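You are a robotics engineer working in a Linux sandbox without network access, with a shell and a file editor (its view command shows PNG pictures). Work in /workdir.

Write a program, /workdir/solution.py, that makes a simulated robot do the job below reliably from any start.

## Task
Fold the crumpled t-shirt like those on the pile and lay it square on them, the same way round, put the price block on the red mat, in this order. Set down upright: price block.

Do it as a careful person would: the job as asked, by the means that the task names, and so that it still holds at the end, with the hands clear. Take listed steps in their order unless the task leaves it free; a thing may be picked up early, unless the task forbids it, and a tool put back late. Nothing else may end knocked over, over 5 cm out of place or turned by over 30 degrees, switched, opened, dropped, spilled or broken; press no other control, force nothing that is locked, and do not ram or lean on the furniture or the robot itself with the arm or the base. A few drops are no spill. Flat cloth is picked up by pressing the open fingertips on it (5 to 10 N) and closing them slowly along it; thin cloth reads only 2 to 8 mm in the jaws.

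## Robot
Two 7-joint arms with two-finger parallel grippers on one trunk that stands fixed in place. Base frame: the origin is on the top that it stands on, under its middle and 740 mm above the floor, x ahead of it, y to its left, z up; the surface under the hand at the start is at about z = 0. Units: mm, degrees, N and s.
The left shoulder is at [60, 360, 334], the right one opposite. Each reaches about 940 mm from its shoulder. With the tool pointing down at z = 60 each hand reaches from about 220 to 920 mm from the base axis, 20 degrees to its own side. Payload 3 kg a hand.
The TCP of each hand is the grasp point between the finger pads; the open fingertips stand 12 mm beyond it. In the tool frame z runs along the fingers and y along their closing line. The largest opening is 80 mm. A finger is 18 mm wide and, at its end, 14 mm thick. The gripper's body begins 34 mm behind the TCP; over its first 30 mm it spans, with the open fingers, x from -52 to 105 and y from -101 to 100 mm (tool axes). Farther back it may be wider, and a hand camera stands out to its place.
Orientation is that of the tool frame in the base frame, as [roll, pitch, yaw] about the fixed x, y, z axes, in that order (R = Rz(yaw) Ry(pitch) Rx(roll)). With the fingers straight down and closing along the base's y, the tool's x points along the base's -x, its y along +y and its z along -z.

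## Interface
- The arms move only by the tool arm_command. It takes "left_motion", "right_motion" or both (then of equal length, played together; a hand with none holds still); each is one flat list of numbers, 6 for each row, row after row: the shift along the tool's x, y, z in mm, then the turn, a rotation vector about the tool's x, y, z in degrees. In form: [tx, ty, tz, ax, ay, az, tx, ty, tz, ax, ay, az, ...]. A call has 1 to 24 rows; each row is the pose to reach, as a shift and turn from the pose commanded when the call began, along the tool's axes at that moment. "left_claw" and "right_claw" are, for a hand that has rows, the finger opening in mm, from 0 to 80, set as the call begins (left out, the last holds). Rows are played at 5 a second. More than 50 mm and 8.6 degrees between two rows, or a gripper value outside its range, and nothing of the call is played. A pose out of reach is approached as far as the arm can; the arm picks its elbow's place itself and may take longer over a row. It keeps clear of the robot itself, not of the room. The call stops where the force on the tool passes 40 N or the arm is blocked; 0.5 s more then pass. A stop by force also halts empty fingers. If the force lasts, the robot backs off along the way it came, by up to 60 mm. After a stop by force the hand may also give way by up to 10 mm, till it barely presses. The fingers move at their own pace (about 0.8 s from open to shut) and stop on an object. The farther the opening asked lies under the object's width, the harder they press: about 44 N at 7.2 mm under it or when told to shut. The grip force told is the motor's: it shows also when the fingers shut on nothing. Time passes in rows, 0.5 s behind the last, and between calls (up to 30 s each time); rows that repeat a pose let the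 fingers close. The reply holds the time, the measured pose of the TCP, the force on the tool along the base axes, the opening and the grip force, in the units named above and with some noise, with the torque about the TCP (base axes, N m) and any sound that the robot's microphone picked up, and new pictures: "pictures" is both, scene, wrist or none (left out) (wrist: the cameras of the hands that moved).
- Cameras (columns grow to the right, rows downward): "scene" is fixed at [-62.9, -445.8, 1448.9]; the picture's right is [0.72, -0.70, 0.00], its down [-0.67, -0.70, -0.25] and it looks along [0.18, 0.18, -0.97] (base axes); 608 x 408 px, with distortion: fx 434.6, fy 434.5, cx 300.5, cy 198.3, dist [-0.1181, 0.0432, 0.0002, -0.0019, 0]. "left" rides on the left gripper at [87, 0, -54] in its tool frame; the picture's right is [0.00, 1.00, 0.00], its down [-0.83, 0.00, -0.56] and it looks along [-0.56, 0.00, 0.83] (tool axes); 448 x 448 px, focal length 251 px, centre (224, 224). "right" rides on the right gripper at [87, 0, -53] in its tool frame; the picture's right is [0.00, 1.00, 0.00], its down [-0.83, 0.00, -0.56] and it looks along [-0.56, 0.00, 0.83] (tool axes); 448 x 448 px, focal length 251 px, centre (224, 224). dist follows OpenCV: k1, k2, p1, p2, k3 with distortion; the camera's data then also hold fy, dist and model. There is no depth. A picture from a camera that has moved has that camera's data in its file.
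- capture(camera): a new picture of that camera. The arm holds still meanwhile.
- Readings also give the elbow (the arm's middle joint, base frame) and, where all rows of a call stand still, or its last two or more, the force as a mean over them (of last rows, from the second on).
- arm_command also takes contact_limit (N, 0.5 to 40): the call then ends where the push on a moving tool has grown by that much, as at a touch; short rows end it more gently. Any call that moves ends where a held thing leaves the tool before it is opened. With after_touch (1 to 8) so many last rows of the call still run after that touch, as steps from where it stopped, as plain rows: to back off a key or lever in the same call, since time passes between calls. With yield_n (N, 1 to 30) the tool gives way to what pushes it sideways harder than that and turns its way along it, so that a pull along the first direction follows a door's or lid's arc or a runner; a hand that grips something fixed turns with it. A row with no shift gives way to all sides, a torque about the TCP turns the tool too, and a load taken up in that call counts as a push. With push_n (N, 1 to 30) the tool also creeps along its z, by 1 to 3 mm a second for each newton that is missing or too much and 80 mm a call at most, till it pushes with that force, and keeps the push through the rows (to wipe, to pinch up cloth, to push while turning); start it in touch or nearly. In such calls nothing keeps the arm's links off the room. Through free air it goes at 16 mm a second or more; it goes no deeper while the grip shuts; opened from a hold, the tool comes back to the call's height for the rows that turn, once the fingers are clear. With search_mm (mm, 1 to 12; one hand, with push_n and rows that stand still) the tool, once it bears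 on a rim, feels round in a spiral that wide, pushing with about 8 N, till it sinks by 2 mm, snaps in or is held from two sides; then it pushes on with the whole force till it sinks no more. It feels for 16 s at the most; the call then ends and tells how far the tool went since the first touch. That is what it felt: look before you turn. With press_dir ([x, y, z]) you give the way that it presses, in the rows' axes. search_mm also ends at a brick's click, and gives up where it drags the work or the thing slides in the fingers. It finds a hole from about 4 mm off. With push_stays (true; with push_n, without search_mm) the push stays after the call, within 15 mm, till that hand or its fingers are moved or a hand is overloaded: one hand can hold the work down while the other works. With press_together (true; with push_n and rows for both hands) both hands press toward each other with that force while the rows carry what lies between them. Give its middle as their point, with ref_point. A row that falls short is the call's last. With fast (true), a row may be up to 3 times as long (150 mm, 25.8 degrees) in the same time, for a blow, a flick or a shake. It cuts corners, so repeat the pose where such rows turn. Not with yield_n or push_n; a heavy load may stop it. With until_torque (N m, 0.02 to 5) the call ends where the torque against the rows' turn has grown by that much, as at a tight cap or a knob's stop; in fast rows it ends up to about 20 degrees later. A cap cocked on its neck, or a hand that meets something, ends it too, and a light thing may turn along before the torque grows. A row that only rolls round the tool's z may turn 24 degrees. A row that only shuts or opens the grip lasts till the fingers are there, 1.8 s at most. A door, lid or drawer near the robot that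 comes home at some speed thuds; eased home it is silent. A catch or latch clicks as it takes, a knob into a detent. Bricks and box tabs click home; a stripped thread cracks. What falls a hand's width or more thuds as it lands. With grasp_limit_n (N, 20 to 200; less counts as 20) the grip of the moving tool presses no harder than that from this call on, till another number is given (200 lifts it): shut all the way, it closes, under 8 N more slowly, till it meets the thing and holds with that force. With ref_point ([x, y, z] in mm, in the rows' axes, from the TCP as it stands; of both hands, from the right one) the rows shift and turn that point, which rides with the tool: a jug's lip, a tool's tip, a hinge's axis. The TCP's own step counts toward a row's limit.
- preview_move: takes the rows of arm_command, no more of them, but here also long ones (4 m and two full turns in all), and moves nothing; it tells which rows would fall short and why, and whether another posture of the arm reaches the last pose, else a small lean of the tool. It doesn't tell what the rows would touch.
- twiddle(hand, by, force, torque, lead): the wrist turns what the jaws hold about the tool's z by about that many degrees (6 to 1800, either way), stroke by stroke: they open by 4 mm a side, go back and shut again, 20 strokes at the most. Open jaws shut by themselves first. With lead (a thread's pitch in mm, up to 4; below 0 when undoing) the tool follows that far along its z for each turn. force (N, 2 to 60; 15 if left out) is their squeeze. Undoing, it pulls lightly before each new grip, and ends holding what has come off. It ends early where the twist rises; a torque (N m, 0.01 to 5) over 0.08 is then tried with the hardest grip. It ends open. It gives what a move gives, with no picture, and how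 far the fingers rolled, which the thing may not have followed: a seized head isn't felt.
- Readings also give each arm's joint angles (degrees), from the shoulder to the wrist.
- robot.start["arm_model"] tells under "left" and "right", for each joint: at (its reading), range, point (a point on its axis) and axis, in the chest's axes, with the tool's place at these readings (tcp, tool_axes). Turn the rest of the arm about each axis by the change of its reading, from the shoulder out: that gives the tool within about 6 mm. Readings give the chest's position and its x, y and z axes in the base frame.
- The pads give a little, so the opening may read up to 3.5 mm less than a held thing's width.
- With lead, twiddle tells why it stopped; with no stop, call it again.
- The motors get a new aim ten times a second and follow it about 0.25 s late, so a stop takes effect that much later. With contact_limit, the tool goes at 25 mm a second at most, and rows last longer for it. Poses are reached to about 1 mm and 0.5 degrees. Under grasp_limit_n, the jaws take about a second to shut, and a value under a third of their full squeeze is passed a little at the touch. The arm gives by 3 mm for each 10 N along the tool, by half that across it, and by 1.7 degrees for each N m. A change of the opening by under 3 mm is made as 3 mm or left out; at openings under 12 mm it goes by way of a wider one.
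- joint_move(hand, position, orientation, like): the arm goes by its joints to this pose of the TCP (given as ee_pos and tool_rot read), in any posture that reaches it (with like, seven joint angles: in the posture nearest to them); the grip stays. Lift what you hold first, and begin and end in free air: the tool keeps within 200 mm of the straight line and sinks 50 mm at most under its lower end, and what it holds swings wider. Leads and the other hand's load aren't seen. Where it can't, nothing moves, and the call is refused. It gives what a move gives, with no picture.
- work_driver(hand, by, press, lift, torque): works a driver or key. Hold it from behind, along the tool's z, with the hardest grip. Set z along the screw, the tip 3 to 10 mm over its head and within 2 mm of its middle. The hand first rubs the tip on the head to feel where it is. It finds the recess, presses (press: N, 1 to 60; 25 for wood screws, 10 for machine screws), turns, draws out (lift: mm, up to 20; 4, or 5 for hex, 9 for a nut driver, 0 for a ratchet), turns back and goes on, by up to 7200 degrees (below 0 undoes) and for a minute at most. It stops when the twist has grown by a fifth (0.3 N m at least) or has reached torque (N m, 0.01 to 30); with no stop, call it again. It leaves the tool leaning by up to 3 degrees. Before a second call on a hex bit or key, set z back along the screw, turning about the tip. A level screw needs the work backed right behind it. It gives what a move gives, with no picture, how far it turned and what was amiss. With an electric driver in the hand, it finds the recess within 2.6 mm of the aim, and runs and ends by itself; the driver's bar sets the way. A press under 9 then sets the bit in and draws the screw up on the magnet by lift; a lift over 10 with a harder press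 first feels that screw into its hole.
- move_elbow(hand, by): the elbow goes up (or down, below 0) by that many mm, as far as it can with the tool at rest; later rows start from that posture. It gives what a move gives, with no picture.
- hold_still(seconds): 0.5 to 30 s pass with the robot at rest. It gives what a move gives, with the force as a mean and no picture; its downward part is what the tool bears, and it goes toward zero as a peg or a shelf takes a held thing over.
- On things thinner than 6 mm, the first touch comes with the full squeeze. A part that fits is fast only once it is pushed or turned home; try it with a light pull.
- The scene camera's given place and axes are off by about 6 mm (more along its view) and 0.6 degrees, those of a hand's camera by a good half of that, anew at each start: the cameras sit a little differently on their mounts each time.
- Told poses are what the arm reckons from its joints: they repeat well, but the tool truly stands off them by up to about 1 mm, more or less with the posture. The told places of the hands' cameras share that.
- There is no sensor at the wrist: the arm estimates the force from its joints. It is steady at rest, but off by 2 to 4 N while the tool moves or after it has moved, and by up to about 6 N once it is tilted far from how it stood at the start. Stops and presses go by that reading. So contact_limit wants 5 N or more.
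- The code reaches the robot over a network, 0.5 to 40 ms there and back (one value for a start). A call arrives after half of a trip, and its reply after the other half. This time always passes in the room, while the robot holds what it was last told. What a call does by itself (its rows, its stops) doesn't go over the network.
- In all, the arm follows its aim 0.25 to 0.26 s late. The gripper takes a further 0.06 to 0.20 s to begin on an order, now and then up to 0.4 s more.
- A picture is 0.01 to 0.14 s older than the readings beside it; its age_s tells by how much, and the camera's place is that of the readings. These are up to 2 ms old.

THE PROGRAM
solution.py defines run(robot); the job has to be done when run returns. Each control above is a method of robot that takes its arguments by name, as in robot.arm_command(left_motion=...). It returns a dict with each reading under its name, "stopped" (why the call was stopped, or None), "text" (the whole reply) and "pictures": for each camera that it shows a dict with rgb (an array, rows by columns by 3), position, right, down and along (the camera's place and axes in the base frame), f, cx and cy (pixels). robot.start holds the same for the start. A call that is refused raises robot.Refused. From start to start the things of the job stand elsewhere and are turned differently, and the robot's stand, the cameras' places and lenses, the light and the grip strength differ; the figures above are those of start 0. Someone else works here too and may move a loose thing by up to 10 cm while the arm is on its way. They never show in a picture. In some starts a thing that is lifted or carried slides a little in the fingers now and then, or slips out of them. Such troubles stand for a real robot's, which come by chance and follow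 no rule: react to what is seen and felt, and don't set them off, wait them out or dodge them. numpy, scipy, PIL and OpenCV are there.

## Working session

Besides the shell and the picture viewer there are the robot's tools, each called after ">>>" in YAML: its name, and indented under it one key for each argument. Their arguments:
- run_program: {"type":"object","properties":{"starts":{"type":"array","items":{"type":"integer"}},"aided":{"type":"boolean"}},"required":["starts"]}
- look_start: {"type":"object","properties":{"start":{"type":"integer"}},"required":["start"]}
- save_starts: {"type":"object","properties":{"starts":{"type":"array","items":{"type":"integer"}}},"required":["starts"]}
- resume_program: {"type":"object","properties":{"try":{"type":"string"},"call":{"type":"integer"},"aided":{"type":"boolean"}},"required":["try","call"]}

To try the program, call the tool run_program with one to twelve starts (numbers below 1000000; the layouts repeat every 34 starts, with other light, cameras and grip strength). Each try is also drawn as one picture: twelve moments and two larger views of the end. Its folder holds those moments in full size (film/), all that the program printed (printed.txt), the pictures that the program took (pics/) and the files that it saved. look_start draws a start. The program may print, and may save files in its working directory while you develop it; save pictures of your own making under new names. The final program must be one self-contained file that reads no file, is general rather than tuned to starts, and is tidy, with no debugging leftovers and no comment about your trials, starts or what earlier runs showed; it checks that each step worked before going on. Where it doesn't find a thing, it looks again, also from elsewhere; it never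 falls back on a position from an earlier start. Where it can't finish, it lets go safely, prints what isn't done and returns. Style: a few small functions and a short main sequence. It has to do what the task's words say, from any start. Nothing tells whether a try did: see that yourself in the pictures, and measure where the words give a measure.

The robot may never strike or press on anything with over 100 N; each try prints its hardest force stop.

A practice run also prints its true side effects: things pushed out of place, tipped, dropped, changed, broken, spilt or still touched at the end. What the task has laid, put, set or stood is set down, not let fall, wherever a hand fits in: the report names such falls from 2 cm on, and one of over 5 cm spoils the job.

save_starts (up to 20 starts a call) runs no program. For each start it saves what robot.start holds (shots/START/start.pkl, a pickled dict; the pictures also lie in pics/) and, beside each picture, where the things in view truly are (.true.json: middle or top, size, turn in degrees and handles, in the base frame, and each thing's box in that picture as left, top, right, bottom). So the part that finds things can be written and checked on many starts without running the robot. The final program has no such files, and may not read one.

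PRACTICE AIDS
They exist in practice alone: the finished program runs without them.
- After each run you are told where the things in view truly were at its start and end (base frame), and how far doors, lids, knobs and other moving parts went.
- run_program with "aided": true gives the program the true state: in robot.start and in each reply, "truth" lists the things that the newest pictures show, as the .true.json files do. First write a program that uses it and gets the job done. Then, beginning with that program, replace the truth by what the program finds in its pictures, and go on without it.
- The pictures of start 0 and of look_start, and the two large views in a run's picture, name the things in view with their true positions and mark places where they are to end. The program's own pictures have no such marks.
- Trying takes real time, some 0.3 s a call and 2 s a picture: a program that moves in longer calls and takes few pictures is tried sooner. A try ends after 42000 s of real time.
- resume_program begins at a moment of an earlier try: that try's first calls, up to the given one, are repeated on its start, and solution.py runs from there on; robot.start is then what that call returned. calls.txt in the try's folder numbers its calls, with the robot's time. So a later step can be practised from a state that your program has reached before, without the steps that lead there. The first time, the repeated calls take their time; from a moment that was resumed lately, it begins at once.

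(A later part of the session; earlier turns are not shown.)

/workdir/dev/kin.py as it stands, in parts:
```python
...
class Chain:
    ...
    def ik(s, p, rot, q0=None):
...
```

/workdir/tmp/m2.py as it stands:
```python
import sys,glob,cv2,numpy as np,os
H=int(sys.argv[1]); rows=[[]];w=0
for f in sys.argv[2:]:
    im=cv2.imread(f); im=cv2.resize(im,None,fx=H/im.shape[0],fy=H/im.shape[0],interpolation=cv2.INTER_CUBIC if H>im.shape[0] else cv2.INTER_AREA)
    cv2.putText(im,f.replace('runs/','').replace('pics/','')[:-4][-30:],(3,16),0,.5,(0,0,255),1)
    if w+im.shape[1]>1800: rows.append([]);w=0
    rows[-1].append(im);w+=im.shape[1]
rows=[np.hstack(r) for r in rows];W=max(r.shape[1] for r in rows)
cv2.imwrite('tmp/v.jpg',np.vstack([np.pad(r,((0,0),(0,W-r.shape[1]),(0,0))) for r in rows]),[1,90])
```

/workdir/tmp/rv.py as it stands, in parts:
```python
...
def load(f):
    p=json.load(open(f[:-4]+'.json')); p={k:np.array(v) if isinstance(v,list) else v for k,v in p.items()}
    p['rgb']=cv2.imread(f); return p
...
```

View /workdir/tmp/v.jpg

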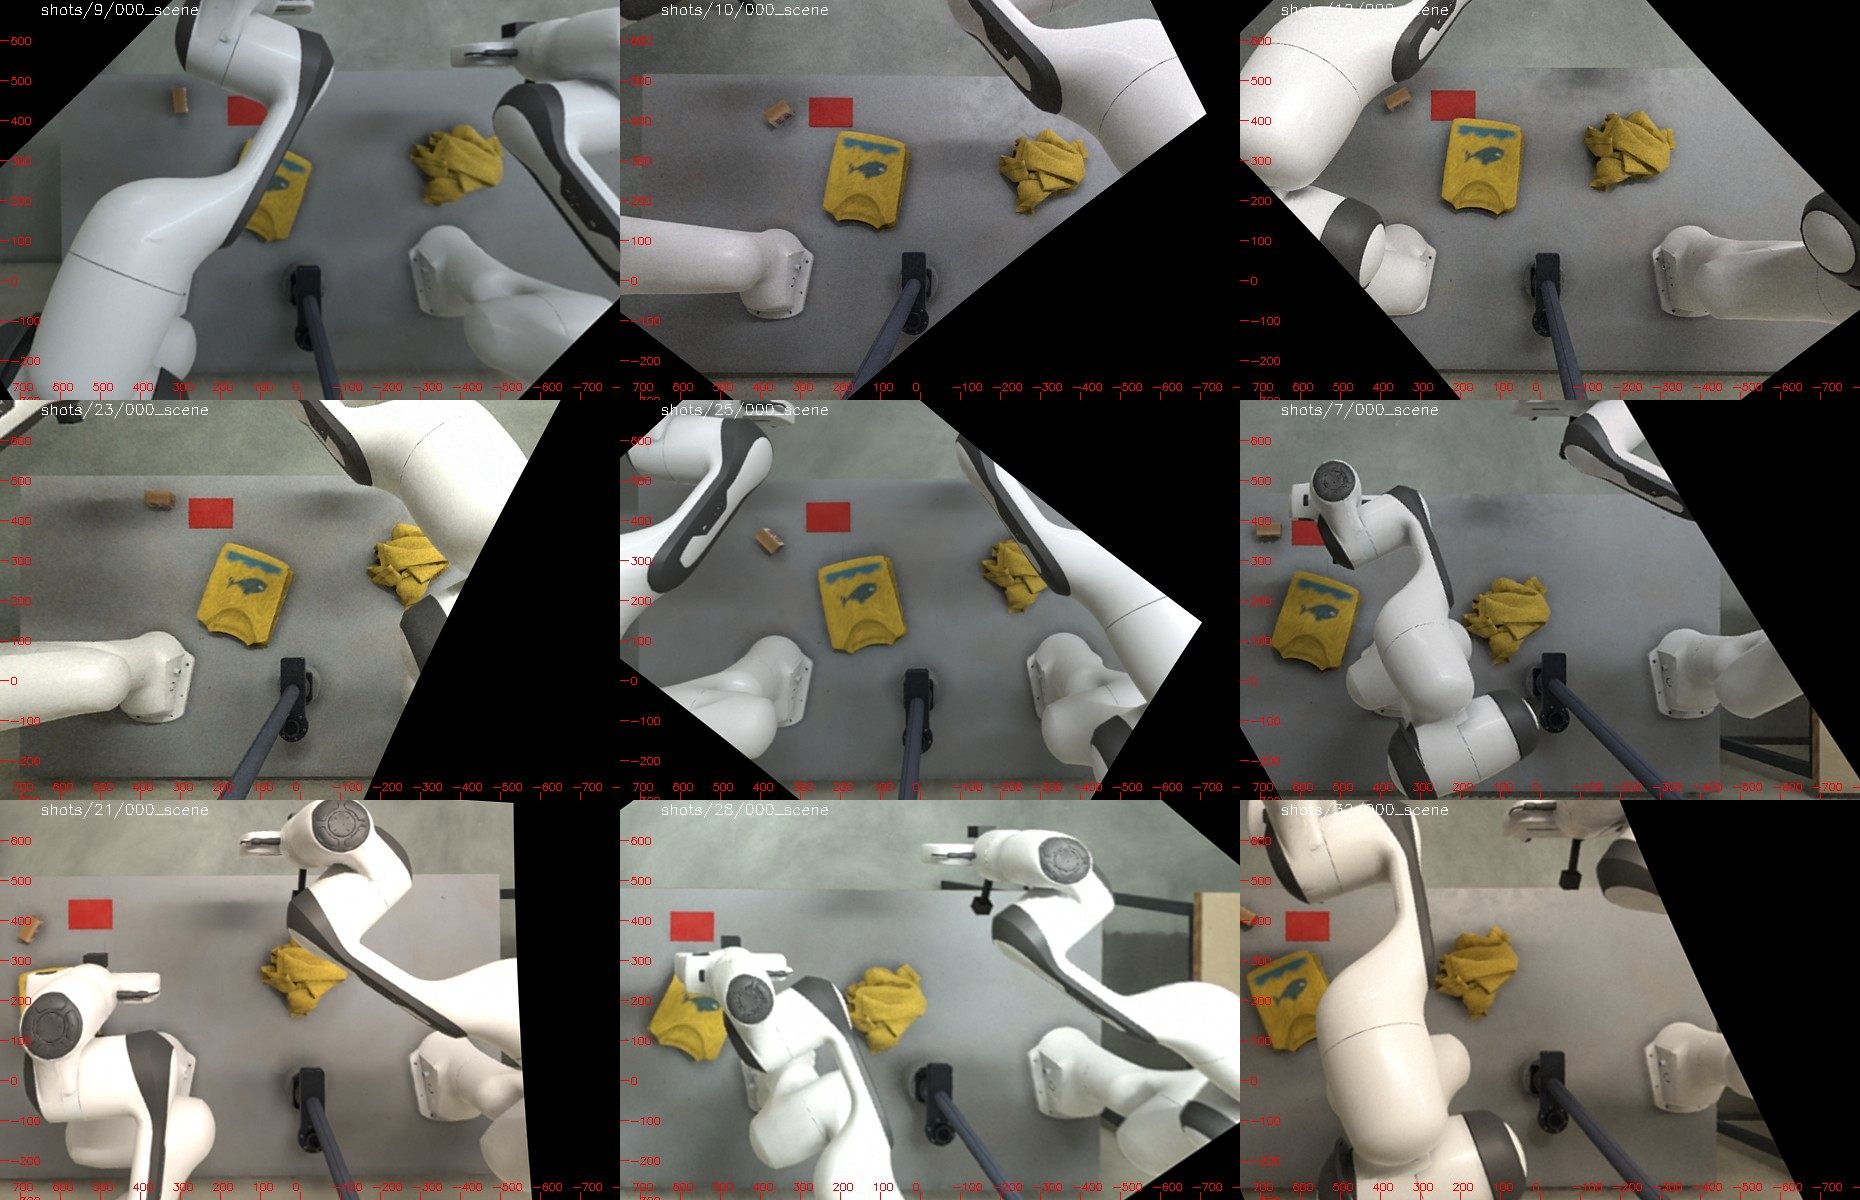

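```bash
cd /workdir; cat > tmp/k2.py <<'E'
import sys; sys.path.insert(0,'dev')
import numpy as np, pickle
exec(open('dev/kin.py').read())
s=pickle.load(open('shots/1/start.pkl','rb'))
ch=Chain(s,'left')
def rot(yaw,tx,ty): return Rot.from_rotvec(np.radians([ty,-tx,0]))*Rot.from_euler('xyz',[180,0,180+yaw],degrees=True)
ch.hi[3]=np.radians(170)+0.05; ch.lo[3]=np.radians(35)-0.05
for z in (15,60,120,200,300,450,550):
    out=[]
    for r in (160,180,200,220,240,260,280,300,320,700,740,780,820,860):
        best=None
        for t in sorted(range(-45,50,5),key=abs):
            e,q=ch.ik(np.array([60+r,360,z],float),rot(-60,t,0),np.array([0,-0.3,0,2.4,0,1.0,-1.0]) if r<400 else np.array([0,0.8,0,1.0,0,1.0,-1.0]))
            if e<1.5 and abs(q[2])<0.3: best=(t,int(np.degrees(q[1])),int(np.degrees(q[3]))); break
        out.append('%d:%s'%(r,best and '%d(%d,%d)'%best))
    print(z,' '.join(out))
E
python tmp/k2.py; grep -rn -i "preview" runs/006_start17/solution.py runs/004_start3/solution.py runs/005_start3/solution.py runs/002_start1/solution.py | head; grep -rh -i "fall short\|falls short\|fell short" runs/*/printed.txt runs/*/log.txt | cut -c1-420 | sort | uniq | head -20
```

```text
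15 160:-40(15,167) 180:-35(13,167) 200:-30(12,168) 220:-25(12,168) 240:-20(12,167) 260:-15(13,167) 280:-5(14,170) 300:0(16,169) 320:0(17,166) 700:0(52,87) 740:0(59,73) 780:0(70,52) 820:10(75,45) 860:25(80,42)
60 160:-45(6,166) 180:-40(4,166) 200:-35(3,166) 220:-30(2,166) 240:-25(2,166) 260:-20(2,166) 280:-10(1,169) 300:-5(3,169) 320:0(5,168) 700:0(47,89) 740:0(54,75) 780:0(64,56) 820:10(68,51) 860:20(77,39)
120 160:-45(-8,168) 180:-40(-10,168) 200:-35(-11,168) 220:-30(-11,167) 240:-25(-12,167) 260:-20(-12,167) 280:-15(-11,167) 300:-10(-10,167) 320:-5(-9,167) 700:0(40,90) 740:0(48,77) 780:0(58,58) 820:5(69,40) 860:20(68,47)
200 160:-40(-30,169) 180:-35(-31,168) 200:-30(-31,168) 220:-25(-31,168) 240:-20(-31,168) 260:-15(-31,168) 280:-10(-30,168) 300:-5(-29,168) 320:0(-27,168) 700:0(34,89) 740:0(42,75) 780:0(53,56) 820:5(65,36) 860:20(61,48)
300 160:-20(-62,168) 180:-15(-62,169) 200:-10(-62,169) 220:-10(-56,167) 240:-5(-56,167) 260:0(-55,168) 280:0(-50,165) 300:0(-45,163) 320:0(-40,160) 700:0(28,82) 740:0(38,67) 780:0(53,41) 820:10(55,40) 860:25(52,51)
450 160:0(-75,152) 180:0(-71,152) 200:0(-67,150) 220:0(-63,149) 240:0(-59,148) 260:0(-55,146) 280:0(-51,144) 300:0(-47,142) 320:0(-43,140) 700:0(30,58) 740:5(37,47) 780:15(38,49) 820:25(40,49) 860:35(45,46)
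550 160:0(-65,134) 180:0(-62,133) 200:0(-59,132) 220:0(-56,131) 240:0(-53,130) 260:0(-49,128) 280:0(-46,126) 300:0(-43,125) 320:0(-39,123) 700:10(27,49) 740:20(27,54) 780:25(36,41) 820:35(38,42) 860:45(45,36)
PRE 100 60 0 -90 left hand would fall short: row 3 (row 3: the arm would meet the robot's body; short by 4.0 mm and 0.0 degrees; no clear posture reaches the last pose from here; it does with the tool turned by [0.0, 15.0, 0.0] degrees about the base axes)
PRE 100 60 0 -90 left hand would fall short: row 3 (row 3: the arm would meet the robot's body; short by 6.0 mm and 0.0 degrees; no clear posture reaches the last pose from here; it does with the tool turned by [0.0, 15.0, 0.0] degrees about the base axes)
PRE 130 0 0 -90 left hand would fall short: row 3 (row 3: the arm would meet the robot's body; short by 42.0 mm and 0.0 degrees; no clear posture reaches the last pose from here; it does with the tool turned by [0.0, 15.0, 0.0] degrees about the base axes)
PRE 130 0 0 -90 left hand would fall short: row 3 (row 3: the arm would meet the robot's body; short by 43.0 mm and 0.0 degrees; no clear posture reaches the last pose from here; it does with the tool turned by [0.0, 15.0, 0.0] degrees about the base axes)
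PRE 130 0 0 0 left hand would fall short: row 3 (row 3: the arm would meet the robot's body; short by 28.0 mm and 0.0 degrees; no clear posture reaches the last pose from here; it does with the tool turned by [-11.0, 11.0, 0.0] degrees about the base axes)
PRE 130 0 0 0 left hand would fall short: row 3 (row 3: the arm would meet the robot's body; short by 29.0 mm and 0.0 degrees; no clear posture reaches the last pose from here; it does with the tool turned by [-11.0, 11.0, 0.0] degrees about the base axes)
PRE 130 0 0 0 left hand would fall short: row 3 (row 3: the arm would meet the robot's body; short by 31.0 mm and 0.0 degrees; no clear posture reaches the last pose from here; it does with the tool turned by [-11.0, 11.0, 0.0] degrees about the base axes)
PRE 160 -200 0 -180 left hand would fall short: row 2, 3 (row 2: the arm would meet the other arm; short by 7.0 mm and 1.0 degrees; no clear posture reaches the last pose from here; it does with the tool turned by [-15.0, 0.0, 0.0] degrees about the base axes)
PRE 160 -200 0 -180 left hand would fall short: row 2, 3 (row 2: the arm would meet the other arm; short by 9.0 mm and 1.0 degrees; no clear posture reaches the last pose from here; it does with the tool turned by [-15.0, 0.0, 0.0] degrees about the base axes)
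PRE 160 -200 0 -90 left hand would fall short: row 2, 3 (row 2: the arm would meet the other arm; short by 7.0 mm and 0.0 degrees; another posture of the arm reaches the last pose)
PRE 160 -200 0 -90 left hand would fall short: row 2, 3 (row 2: the arm would meet the other arm; short by 9.0 mm and 0.0 degrees; another posture of the arm reaches the last pose)
PRE 160 -200 0 0 left hand would fall short: row 2, 3 (row 2: the arm would meet the other arm; short by 7.0 mm and 1.0 degrees; another posture of the arm reaches the last pose)
PRE 160 -200 0 0 left hand would fall short: row 2, 3 (row 2: the arm would meet the other arm; short by 7.0 mm and 1.0 degrees; no clear posture reaches the last pose from here; it does with the tool turned by [-15.0, 0.0, 0.0] degrees about the base axes)
PRE 160 -200 0 0 left hand would fall short: row 2, 3 (row 2: the arm would meet the other arm; short by 9.0 mm and 1.0 degrees; no clear posture reaches the last pose from here; it does with the tool turned by [-15.0, 0.0, 0.0] degrees about the base axes)
PRE 160 160 0 -180 left hand would fall short: row 2, 3 (row 2: joint 4 at its end (1 is at the shoulder); short by 40.0 mm and 7.0 degrees; another posture of the arm reaches the last pose)
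PRE 160 160 0 -180 left hand would fall short: row 2, 3 (row 2: joint 4 at its end (1 is at the shoulder); short by 41.0 mm and 7.0 degrees; another posture of the arm reaches the last pose)
PRE 160 160 0 -90 left hand would fall short: row 2, 3 (row 2: joint 4 at its end (1 is at the shoulder); short by 44.0 mm and 0.0 degrees; another posture of the arm reaches the last pose)
PRE 160 160 0 0 left hand would fall short: row 2, 3 (row 2: joint 4 at its end (1 is at the shoulder); short by 40.0 mm and 7.0 degrees; another posture of the arm reaches the last pose)
PRE 160 160 0 0 left hand would fall short: row 2, 3 (row 2: joint 4 at its end (1 is at the shoulder); short by 41.0 mm and 7.0 degrees; another posture of the arm reaches the last pose)
PRE 200 200 0 -180 left hand would fall short: row 2, 3 (row 2: joint 4 at its end (1 is at the shoulder); short by 50.0 mm and 9.0 degrees; another posture of the arm reaches the last pose)grep: runs/002_start1/solution.py: No such file or directory
```

```bash
cd /workdir; sed -n '/^def run/,$p' runs/009_start14/solution.py; sed -n '/^def side/,/^def run/p' runs/009_start14/solution.py | head -40; grep -n -B3 -A8 "preview" runs/006_start17/solution.py runs/005_start3/solution.py| head -40; python tmp/m2.py 448 runs/009_start14/pics/*.png runs/010_start14/pics/*.png runs/009_start14/film/*.png
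```

```text
def run(robot):
    g = Rig(robot)
    g.go({'right': (V(560, -170, 150), None)})
    # left side
    A = {'left': V(350, 178, 0), 'right': V(605, 138, 0)}; B = {'left': V(350, -4, 0), 'right': V(605, 36, 0)}
    R = {'left': down(0), 'right': down(0)}
    g.reach('left', A['left'] + [0, 0, 120], R['left']); g.reach('right', A['right'] + [0, 0, 120], R['right'])
    fold(g, A, B, R, 50)
    park(g, 'right'); view(g, 'left', (430, 0)); park(g, 'left')
    A = {'right': V(350, -188, 0), 'left': V(600, -153, 0)}; B = {'right': V(350, -14, 0), 'left': V(600, -49, 0)}
    g.reach('right', A['right'] + [0, 0, 120], R['left']); g.reach('left', A['left'] + [0, 0, 120], R['right'])
    fold(g, A, B, R, 50, z1=28)
    park(g, 'right'); view(g, 'left', (430, 0))
```

View /workdir/tmp/v.jpg

```text
read_image /workdir/tmp/v.jpg failed: ret.returncode=1, ret.stderr=b'convert: the picture is 1792x4480 pixels; each side may be at most 4096\n'
```

```bash
cd /workdir; grep -n -A12 "def fold" runs/009_start14/solution.py; grep -rn -A3 "preview_move" runs/*/solution.py | head -12; python tmp/m2.py 360 runs/009_start14/pics/0[1-9]*.png runs/009_start14/pics/1*.png runs/010_start14/pics/1*.png
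```

```text
152:def fold(g, A, B, R, lift, z1=24, n=6, width=50, z0=17):
153-    pinch(g, A, R, width, z0=z0)
154-    g.go({h: [(p, None) for p in arc(A[h], B[h], 15, z1, lift, n)] for h in A})
155-    g.grip({h: 30 for h in A})
156-    g.go({h: (g.cmd[h][0] + [0, 0, 90], None) for h in A})
157-def park(g, h):
158-    g.reach(h, V(380, SG[h] * 480, 330), down(-SG[h] * 60))
159-def view(g, h, at, z=330):
160-    g.reach(h, V(at[0], at[1] - SG[h] * 20, z), down(-SG[h] * 90, 22, SG[h] * 90))
161-    return g.shot(h)
162-def run(robot):
163-    g = Rig(robot)
164-    g.go({'right': (V(560, -170, 150), None)})
runs/007_start0/solution.py:132:                log('PRE', x, y, tilt, yaw, robot.preview_move(**{h + '_motion': g.rows(h, path)})['text'][:330])
runs/007_start0/solution.py-133-    z = [25, 35, 18][k]
runs/007_start0/solution.py-134-    g.go({h: (c + [0, 0, z], None)})
runs/007_start0/solution.py-135-    g.grip({h: [0, 0, 35][k]})
--
runs/007_start13/solution.py:132:                log('PRE', x, y, tilt, yaw, robot.preview_move(**{h + '_motion': g.rows(h, path)})['text'][:330])
runs/007_start13/solution.py-133-    z = [25, 35, 18][k]
runs/007_start13/solution.py-134-    g.go({h: (c + [0, 0, z], None)})
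runs/007_start13/solution.py-135-    g.grip({h: [0, 0, 35][k]})
--
runs/007_start14/solution.py:132:                log('PRE', x, y, tilt, yaw, robot.preview_move(**{h + '_motion': g.rows(h, path)})['text'][:330])
runs/007_start14/solution.py-133-    z = [25, 35, 18][k][ WARN:0@0.044] global loadsave.cpp:275 findDecoder imread_('runs/009_start14/pics/1*.png'): can't open/read file: check file path/integrity
Traceback (most recent call last):
  File "/workdir/tmp/m2.py", line 4, in <module>
    im=cv2.imread(f); im=cv2.resize(im,None,fx=H/im.shape[0],fy=H/im.shape[0],interpolation=cv2.INTER_CUBIC if H>im.shape[0] else cv2.INTER_AREA)
                                                 ^^^^^^^^
AttributeError: 'NoneType' object has no attribute 'shape'
```

View /workdir/tmp/v.jpg

```text
read_image /workdir/tmp/v.jpg failed: ret.returncode=1, ret.stderr=b'convert: the picture is 1792x4480 pixels; each side may be at most 4096\n'
```

```bash
cd /workdir; python tmp/m2.py 440 $(ls runs/009_start14/pics/*.png | tail -5) $(ls runs/010_start14/pics/*.png | tail -7); grep -h "PRE" runs/007_start0/log.txt | grep -v "would fall" | head -3
```

```text
(no output)
```

View /workdir/tmp/v.jpg

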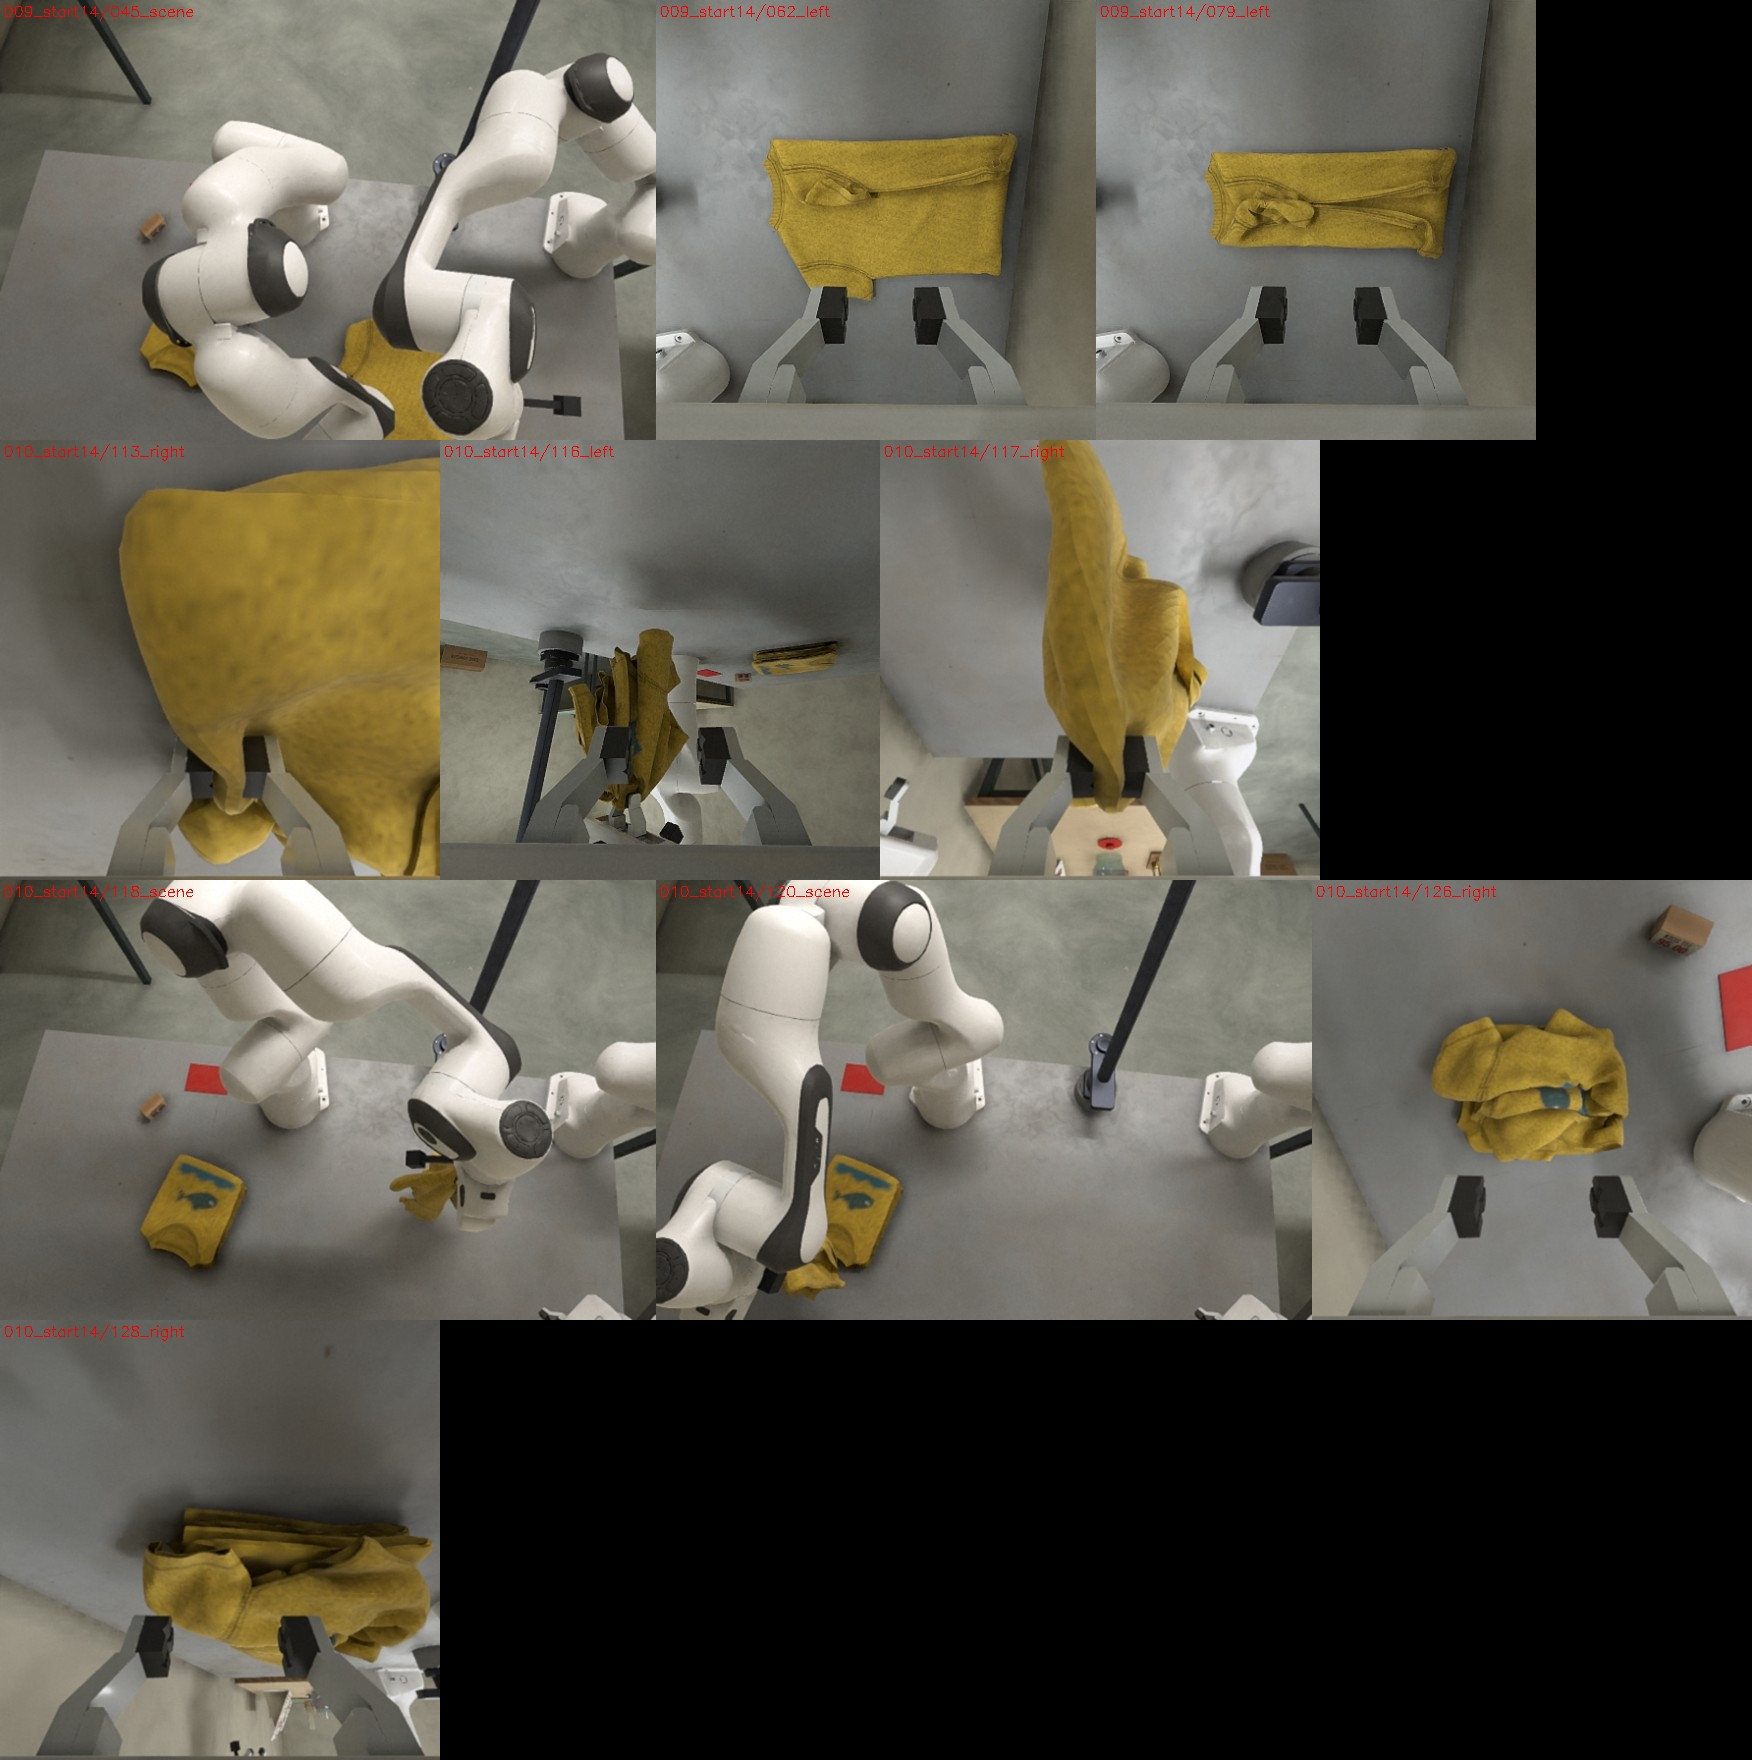

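```bash
cd /workdir; cat > tmp/col.py <<'E'
import pickle,json,glob,cv2,numpy as np
import matplotlib
E
python - <<'E'
import pickle,json,glob,cv2,numpy as np
def bal(rgb):
    f=rgb.astype(np.float32)+1; sat=1-f.min(2)/f.max(2)
    g=np.median(f[:290][sat[:290]<0.25],0); return f/g*g.mean(),g
H=np.zeros((2,3,100,120))
for i in range(34):
    s=pickle.load(open(f'shots/{i}/start.pkl','rb'))
    for c in ('left','right','scene'):
        rgb=s['pictures'][c]['rgb']; b,g=bal(rgb)
        for t in json.load(open(f'shots/{i}/pics/000_{c}.true.json'))['things']:
            l,tp,r,bt=t['box']; k=2 if 'mat' in t['name'] else 1 if 'block' in t['name'] else 0
            for w,im in enumerate((rgb.astype(np.float32)+1,b)):
                hsv=cv2.cvtColor(im/255,cv2.COLOR_RGB2HSV)[max(tp,0):bt,max(l,0):r].reshape(-1,3)
                hh=((hsv[:,0]+30)%360/2).astype(int); ss=(hsv[:,1]*99).astype(int); ok=hh<120
                np.add.at(H[w,k],(ss[ok],hh[ok]),1)
out=[np.clip(np.log1p(H[w]).transpose(1,2,0)/np.log1p(H[w].max((1,2)))*255,0,255).astype(np.uint8)[:,:,[2,0,1]] for w in (0,1)]
im=cv2.resize(np.hstack(out),None,fx=7,fy=7,interpolation=cv2.INTER_NEAREST)
for w in (0,1):
  for h in range(-20,210,20): cv2.putText(im,str(h),(w*840+int((h+30)/2*7),690),0,.4,(255,255,255)); cv2.line(im,(w*840+int((h+30)/2*7),0),(w*840+int((h+30)/2*7),700),(70,70,70))
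for s_ in range(0,100,10): cv2.putText(im,str(s_),(0,s_*7+5),0,.4,(255,255,255)); cv2.line(im,(0,s_*7),(1680,s_*7),(70,70,70))
cv2.imwrite('tmp/v.jpg',im)
E
```

```text
Traceback (most recent call last):
  File "<stdin>", line 11, in <module>
KeyError: 'box'
```

View /workdir/tmp/v.jpg

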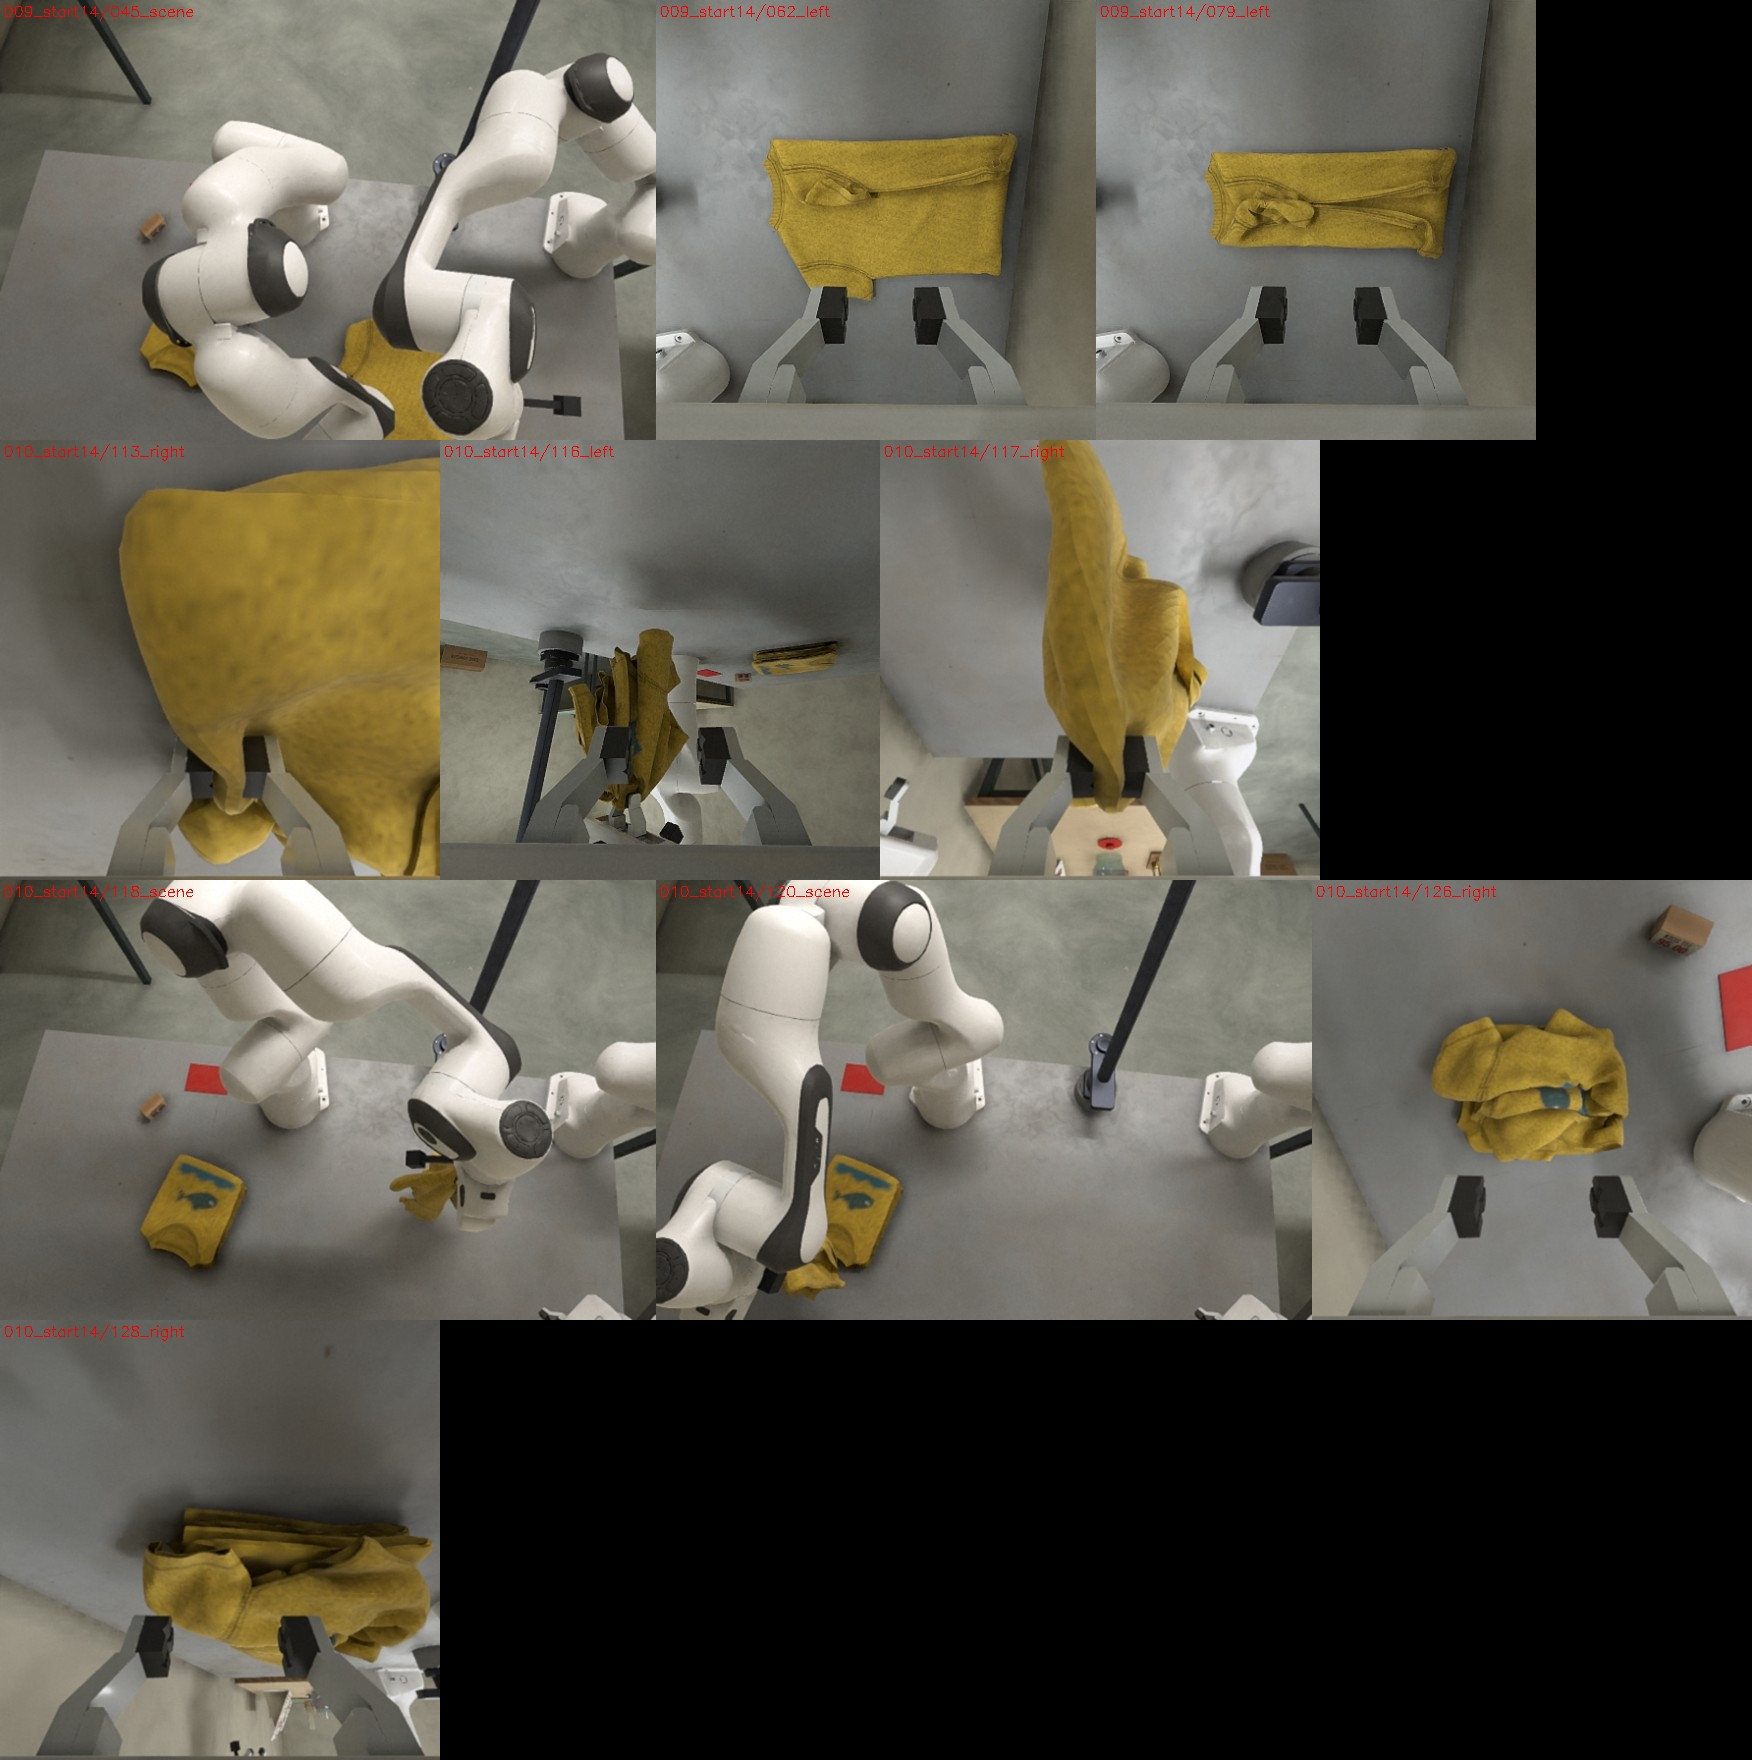

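```bash
cd /workdir; rm tmp/col.py; python - <<'E'
import pickle,json,glob,cv2,numpy as np
def bal(rgb):
    f=rgb.astype(np.float32)+1; sat=1-f.min(2)/f.max(2)
    g=np.median(f[:290][sat[:290]<0.25],0); return f/g*g.mean(),g
H=np.zeros((2,3,100,120))
for i in range(34):
    s=pickle.load(open(f'shots/{i}/start.pkl','rb'))
    for c in ('left','right','scene'):
        rgb=s['pictures'][c]['rgb']; b,g=bal(rgb)
        for t in json.load(open(f'shots/{i}/pics/000_{c}.true.json'))['things']:
            if 'box' not in t: continue
            l,tp,r,bt=t['box']; k=2 if 'mat' in t['name'] else 1 if 'block' in t['name'] else 0
            for w,im in enumerate((rgb.astype(np.float32)+1,b)):
                hsv=cv2.cvtColor(im/255,cv2.COLOR_RGB2HSV)[max(tp,0):bt,max(l,0):r].reshape(-1,3)
                hh=((hsv[:,0]+30)%360/2).astype(int); ss=(hsv[:,1]*99).astype(int); ok=hh<120
                np.add.at(H[w,k],(ss[ok],hh[ok]),1)
out=[np.clip(np.log1p(H[w]).transpose(1,2,0)/(1e-6+np.log1p(H[w].max((1,2))))*255,0,255).astype(np.uint8)[:,:,[2,0,1]] for w in (0,1)]
im=cv2.resize(np.hstack(out),None,fx=7,fy=7,interpolation=cv2.INTER_NEAREST)
for w in (0,1):
  for h in range(-20,210,20): cv2.putText(im,str(h),(w*840+int((h+30)/2*7),690),0,.4,(255,255,255)); cv2.line(im,(w*840+int((h+30)/2*7),0),(w*840+int((h+30)/2*7),700),(70,70,70))
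for s_ in range(0,100,10): cv2.putText(im,str(s_),(0,s_*7+5),0,.4,(255,255,255)); cv2.line(im,(0,s_*7),(1680,s_*7),(70,70,70))
cv2.imwrite('tmp/v.jpg',im)
E
```

```text
(no output)
```

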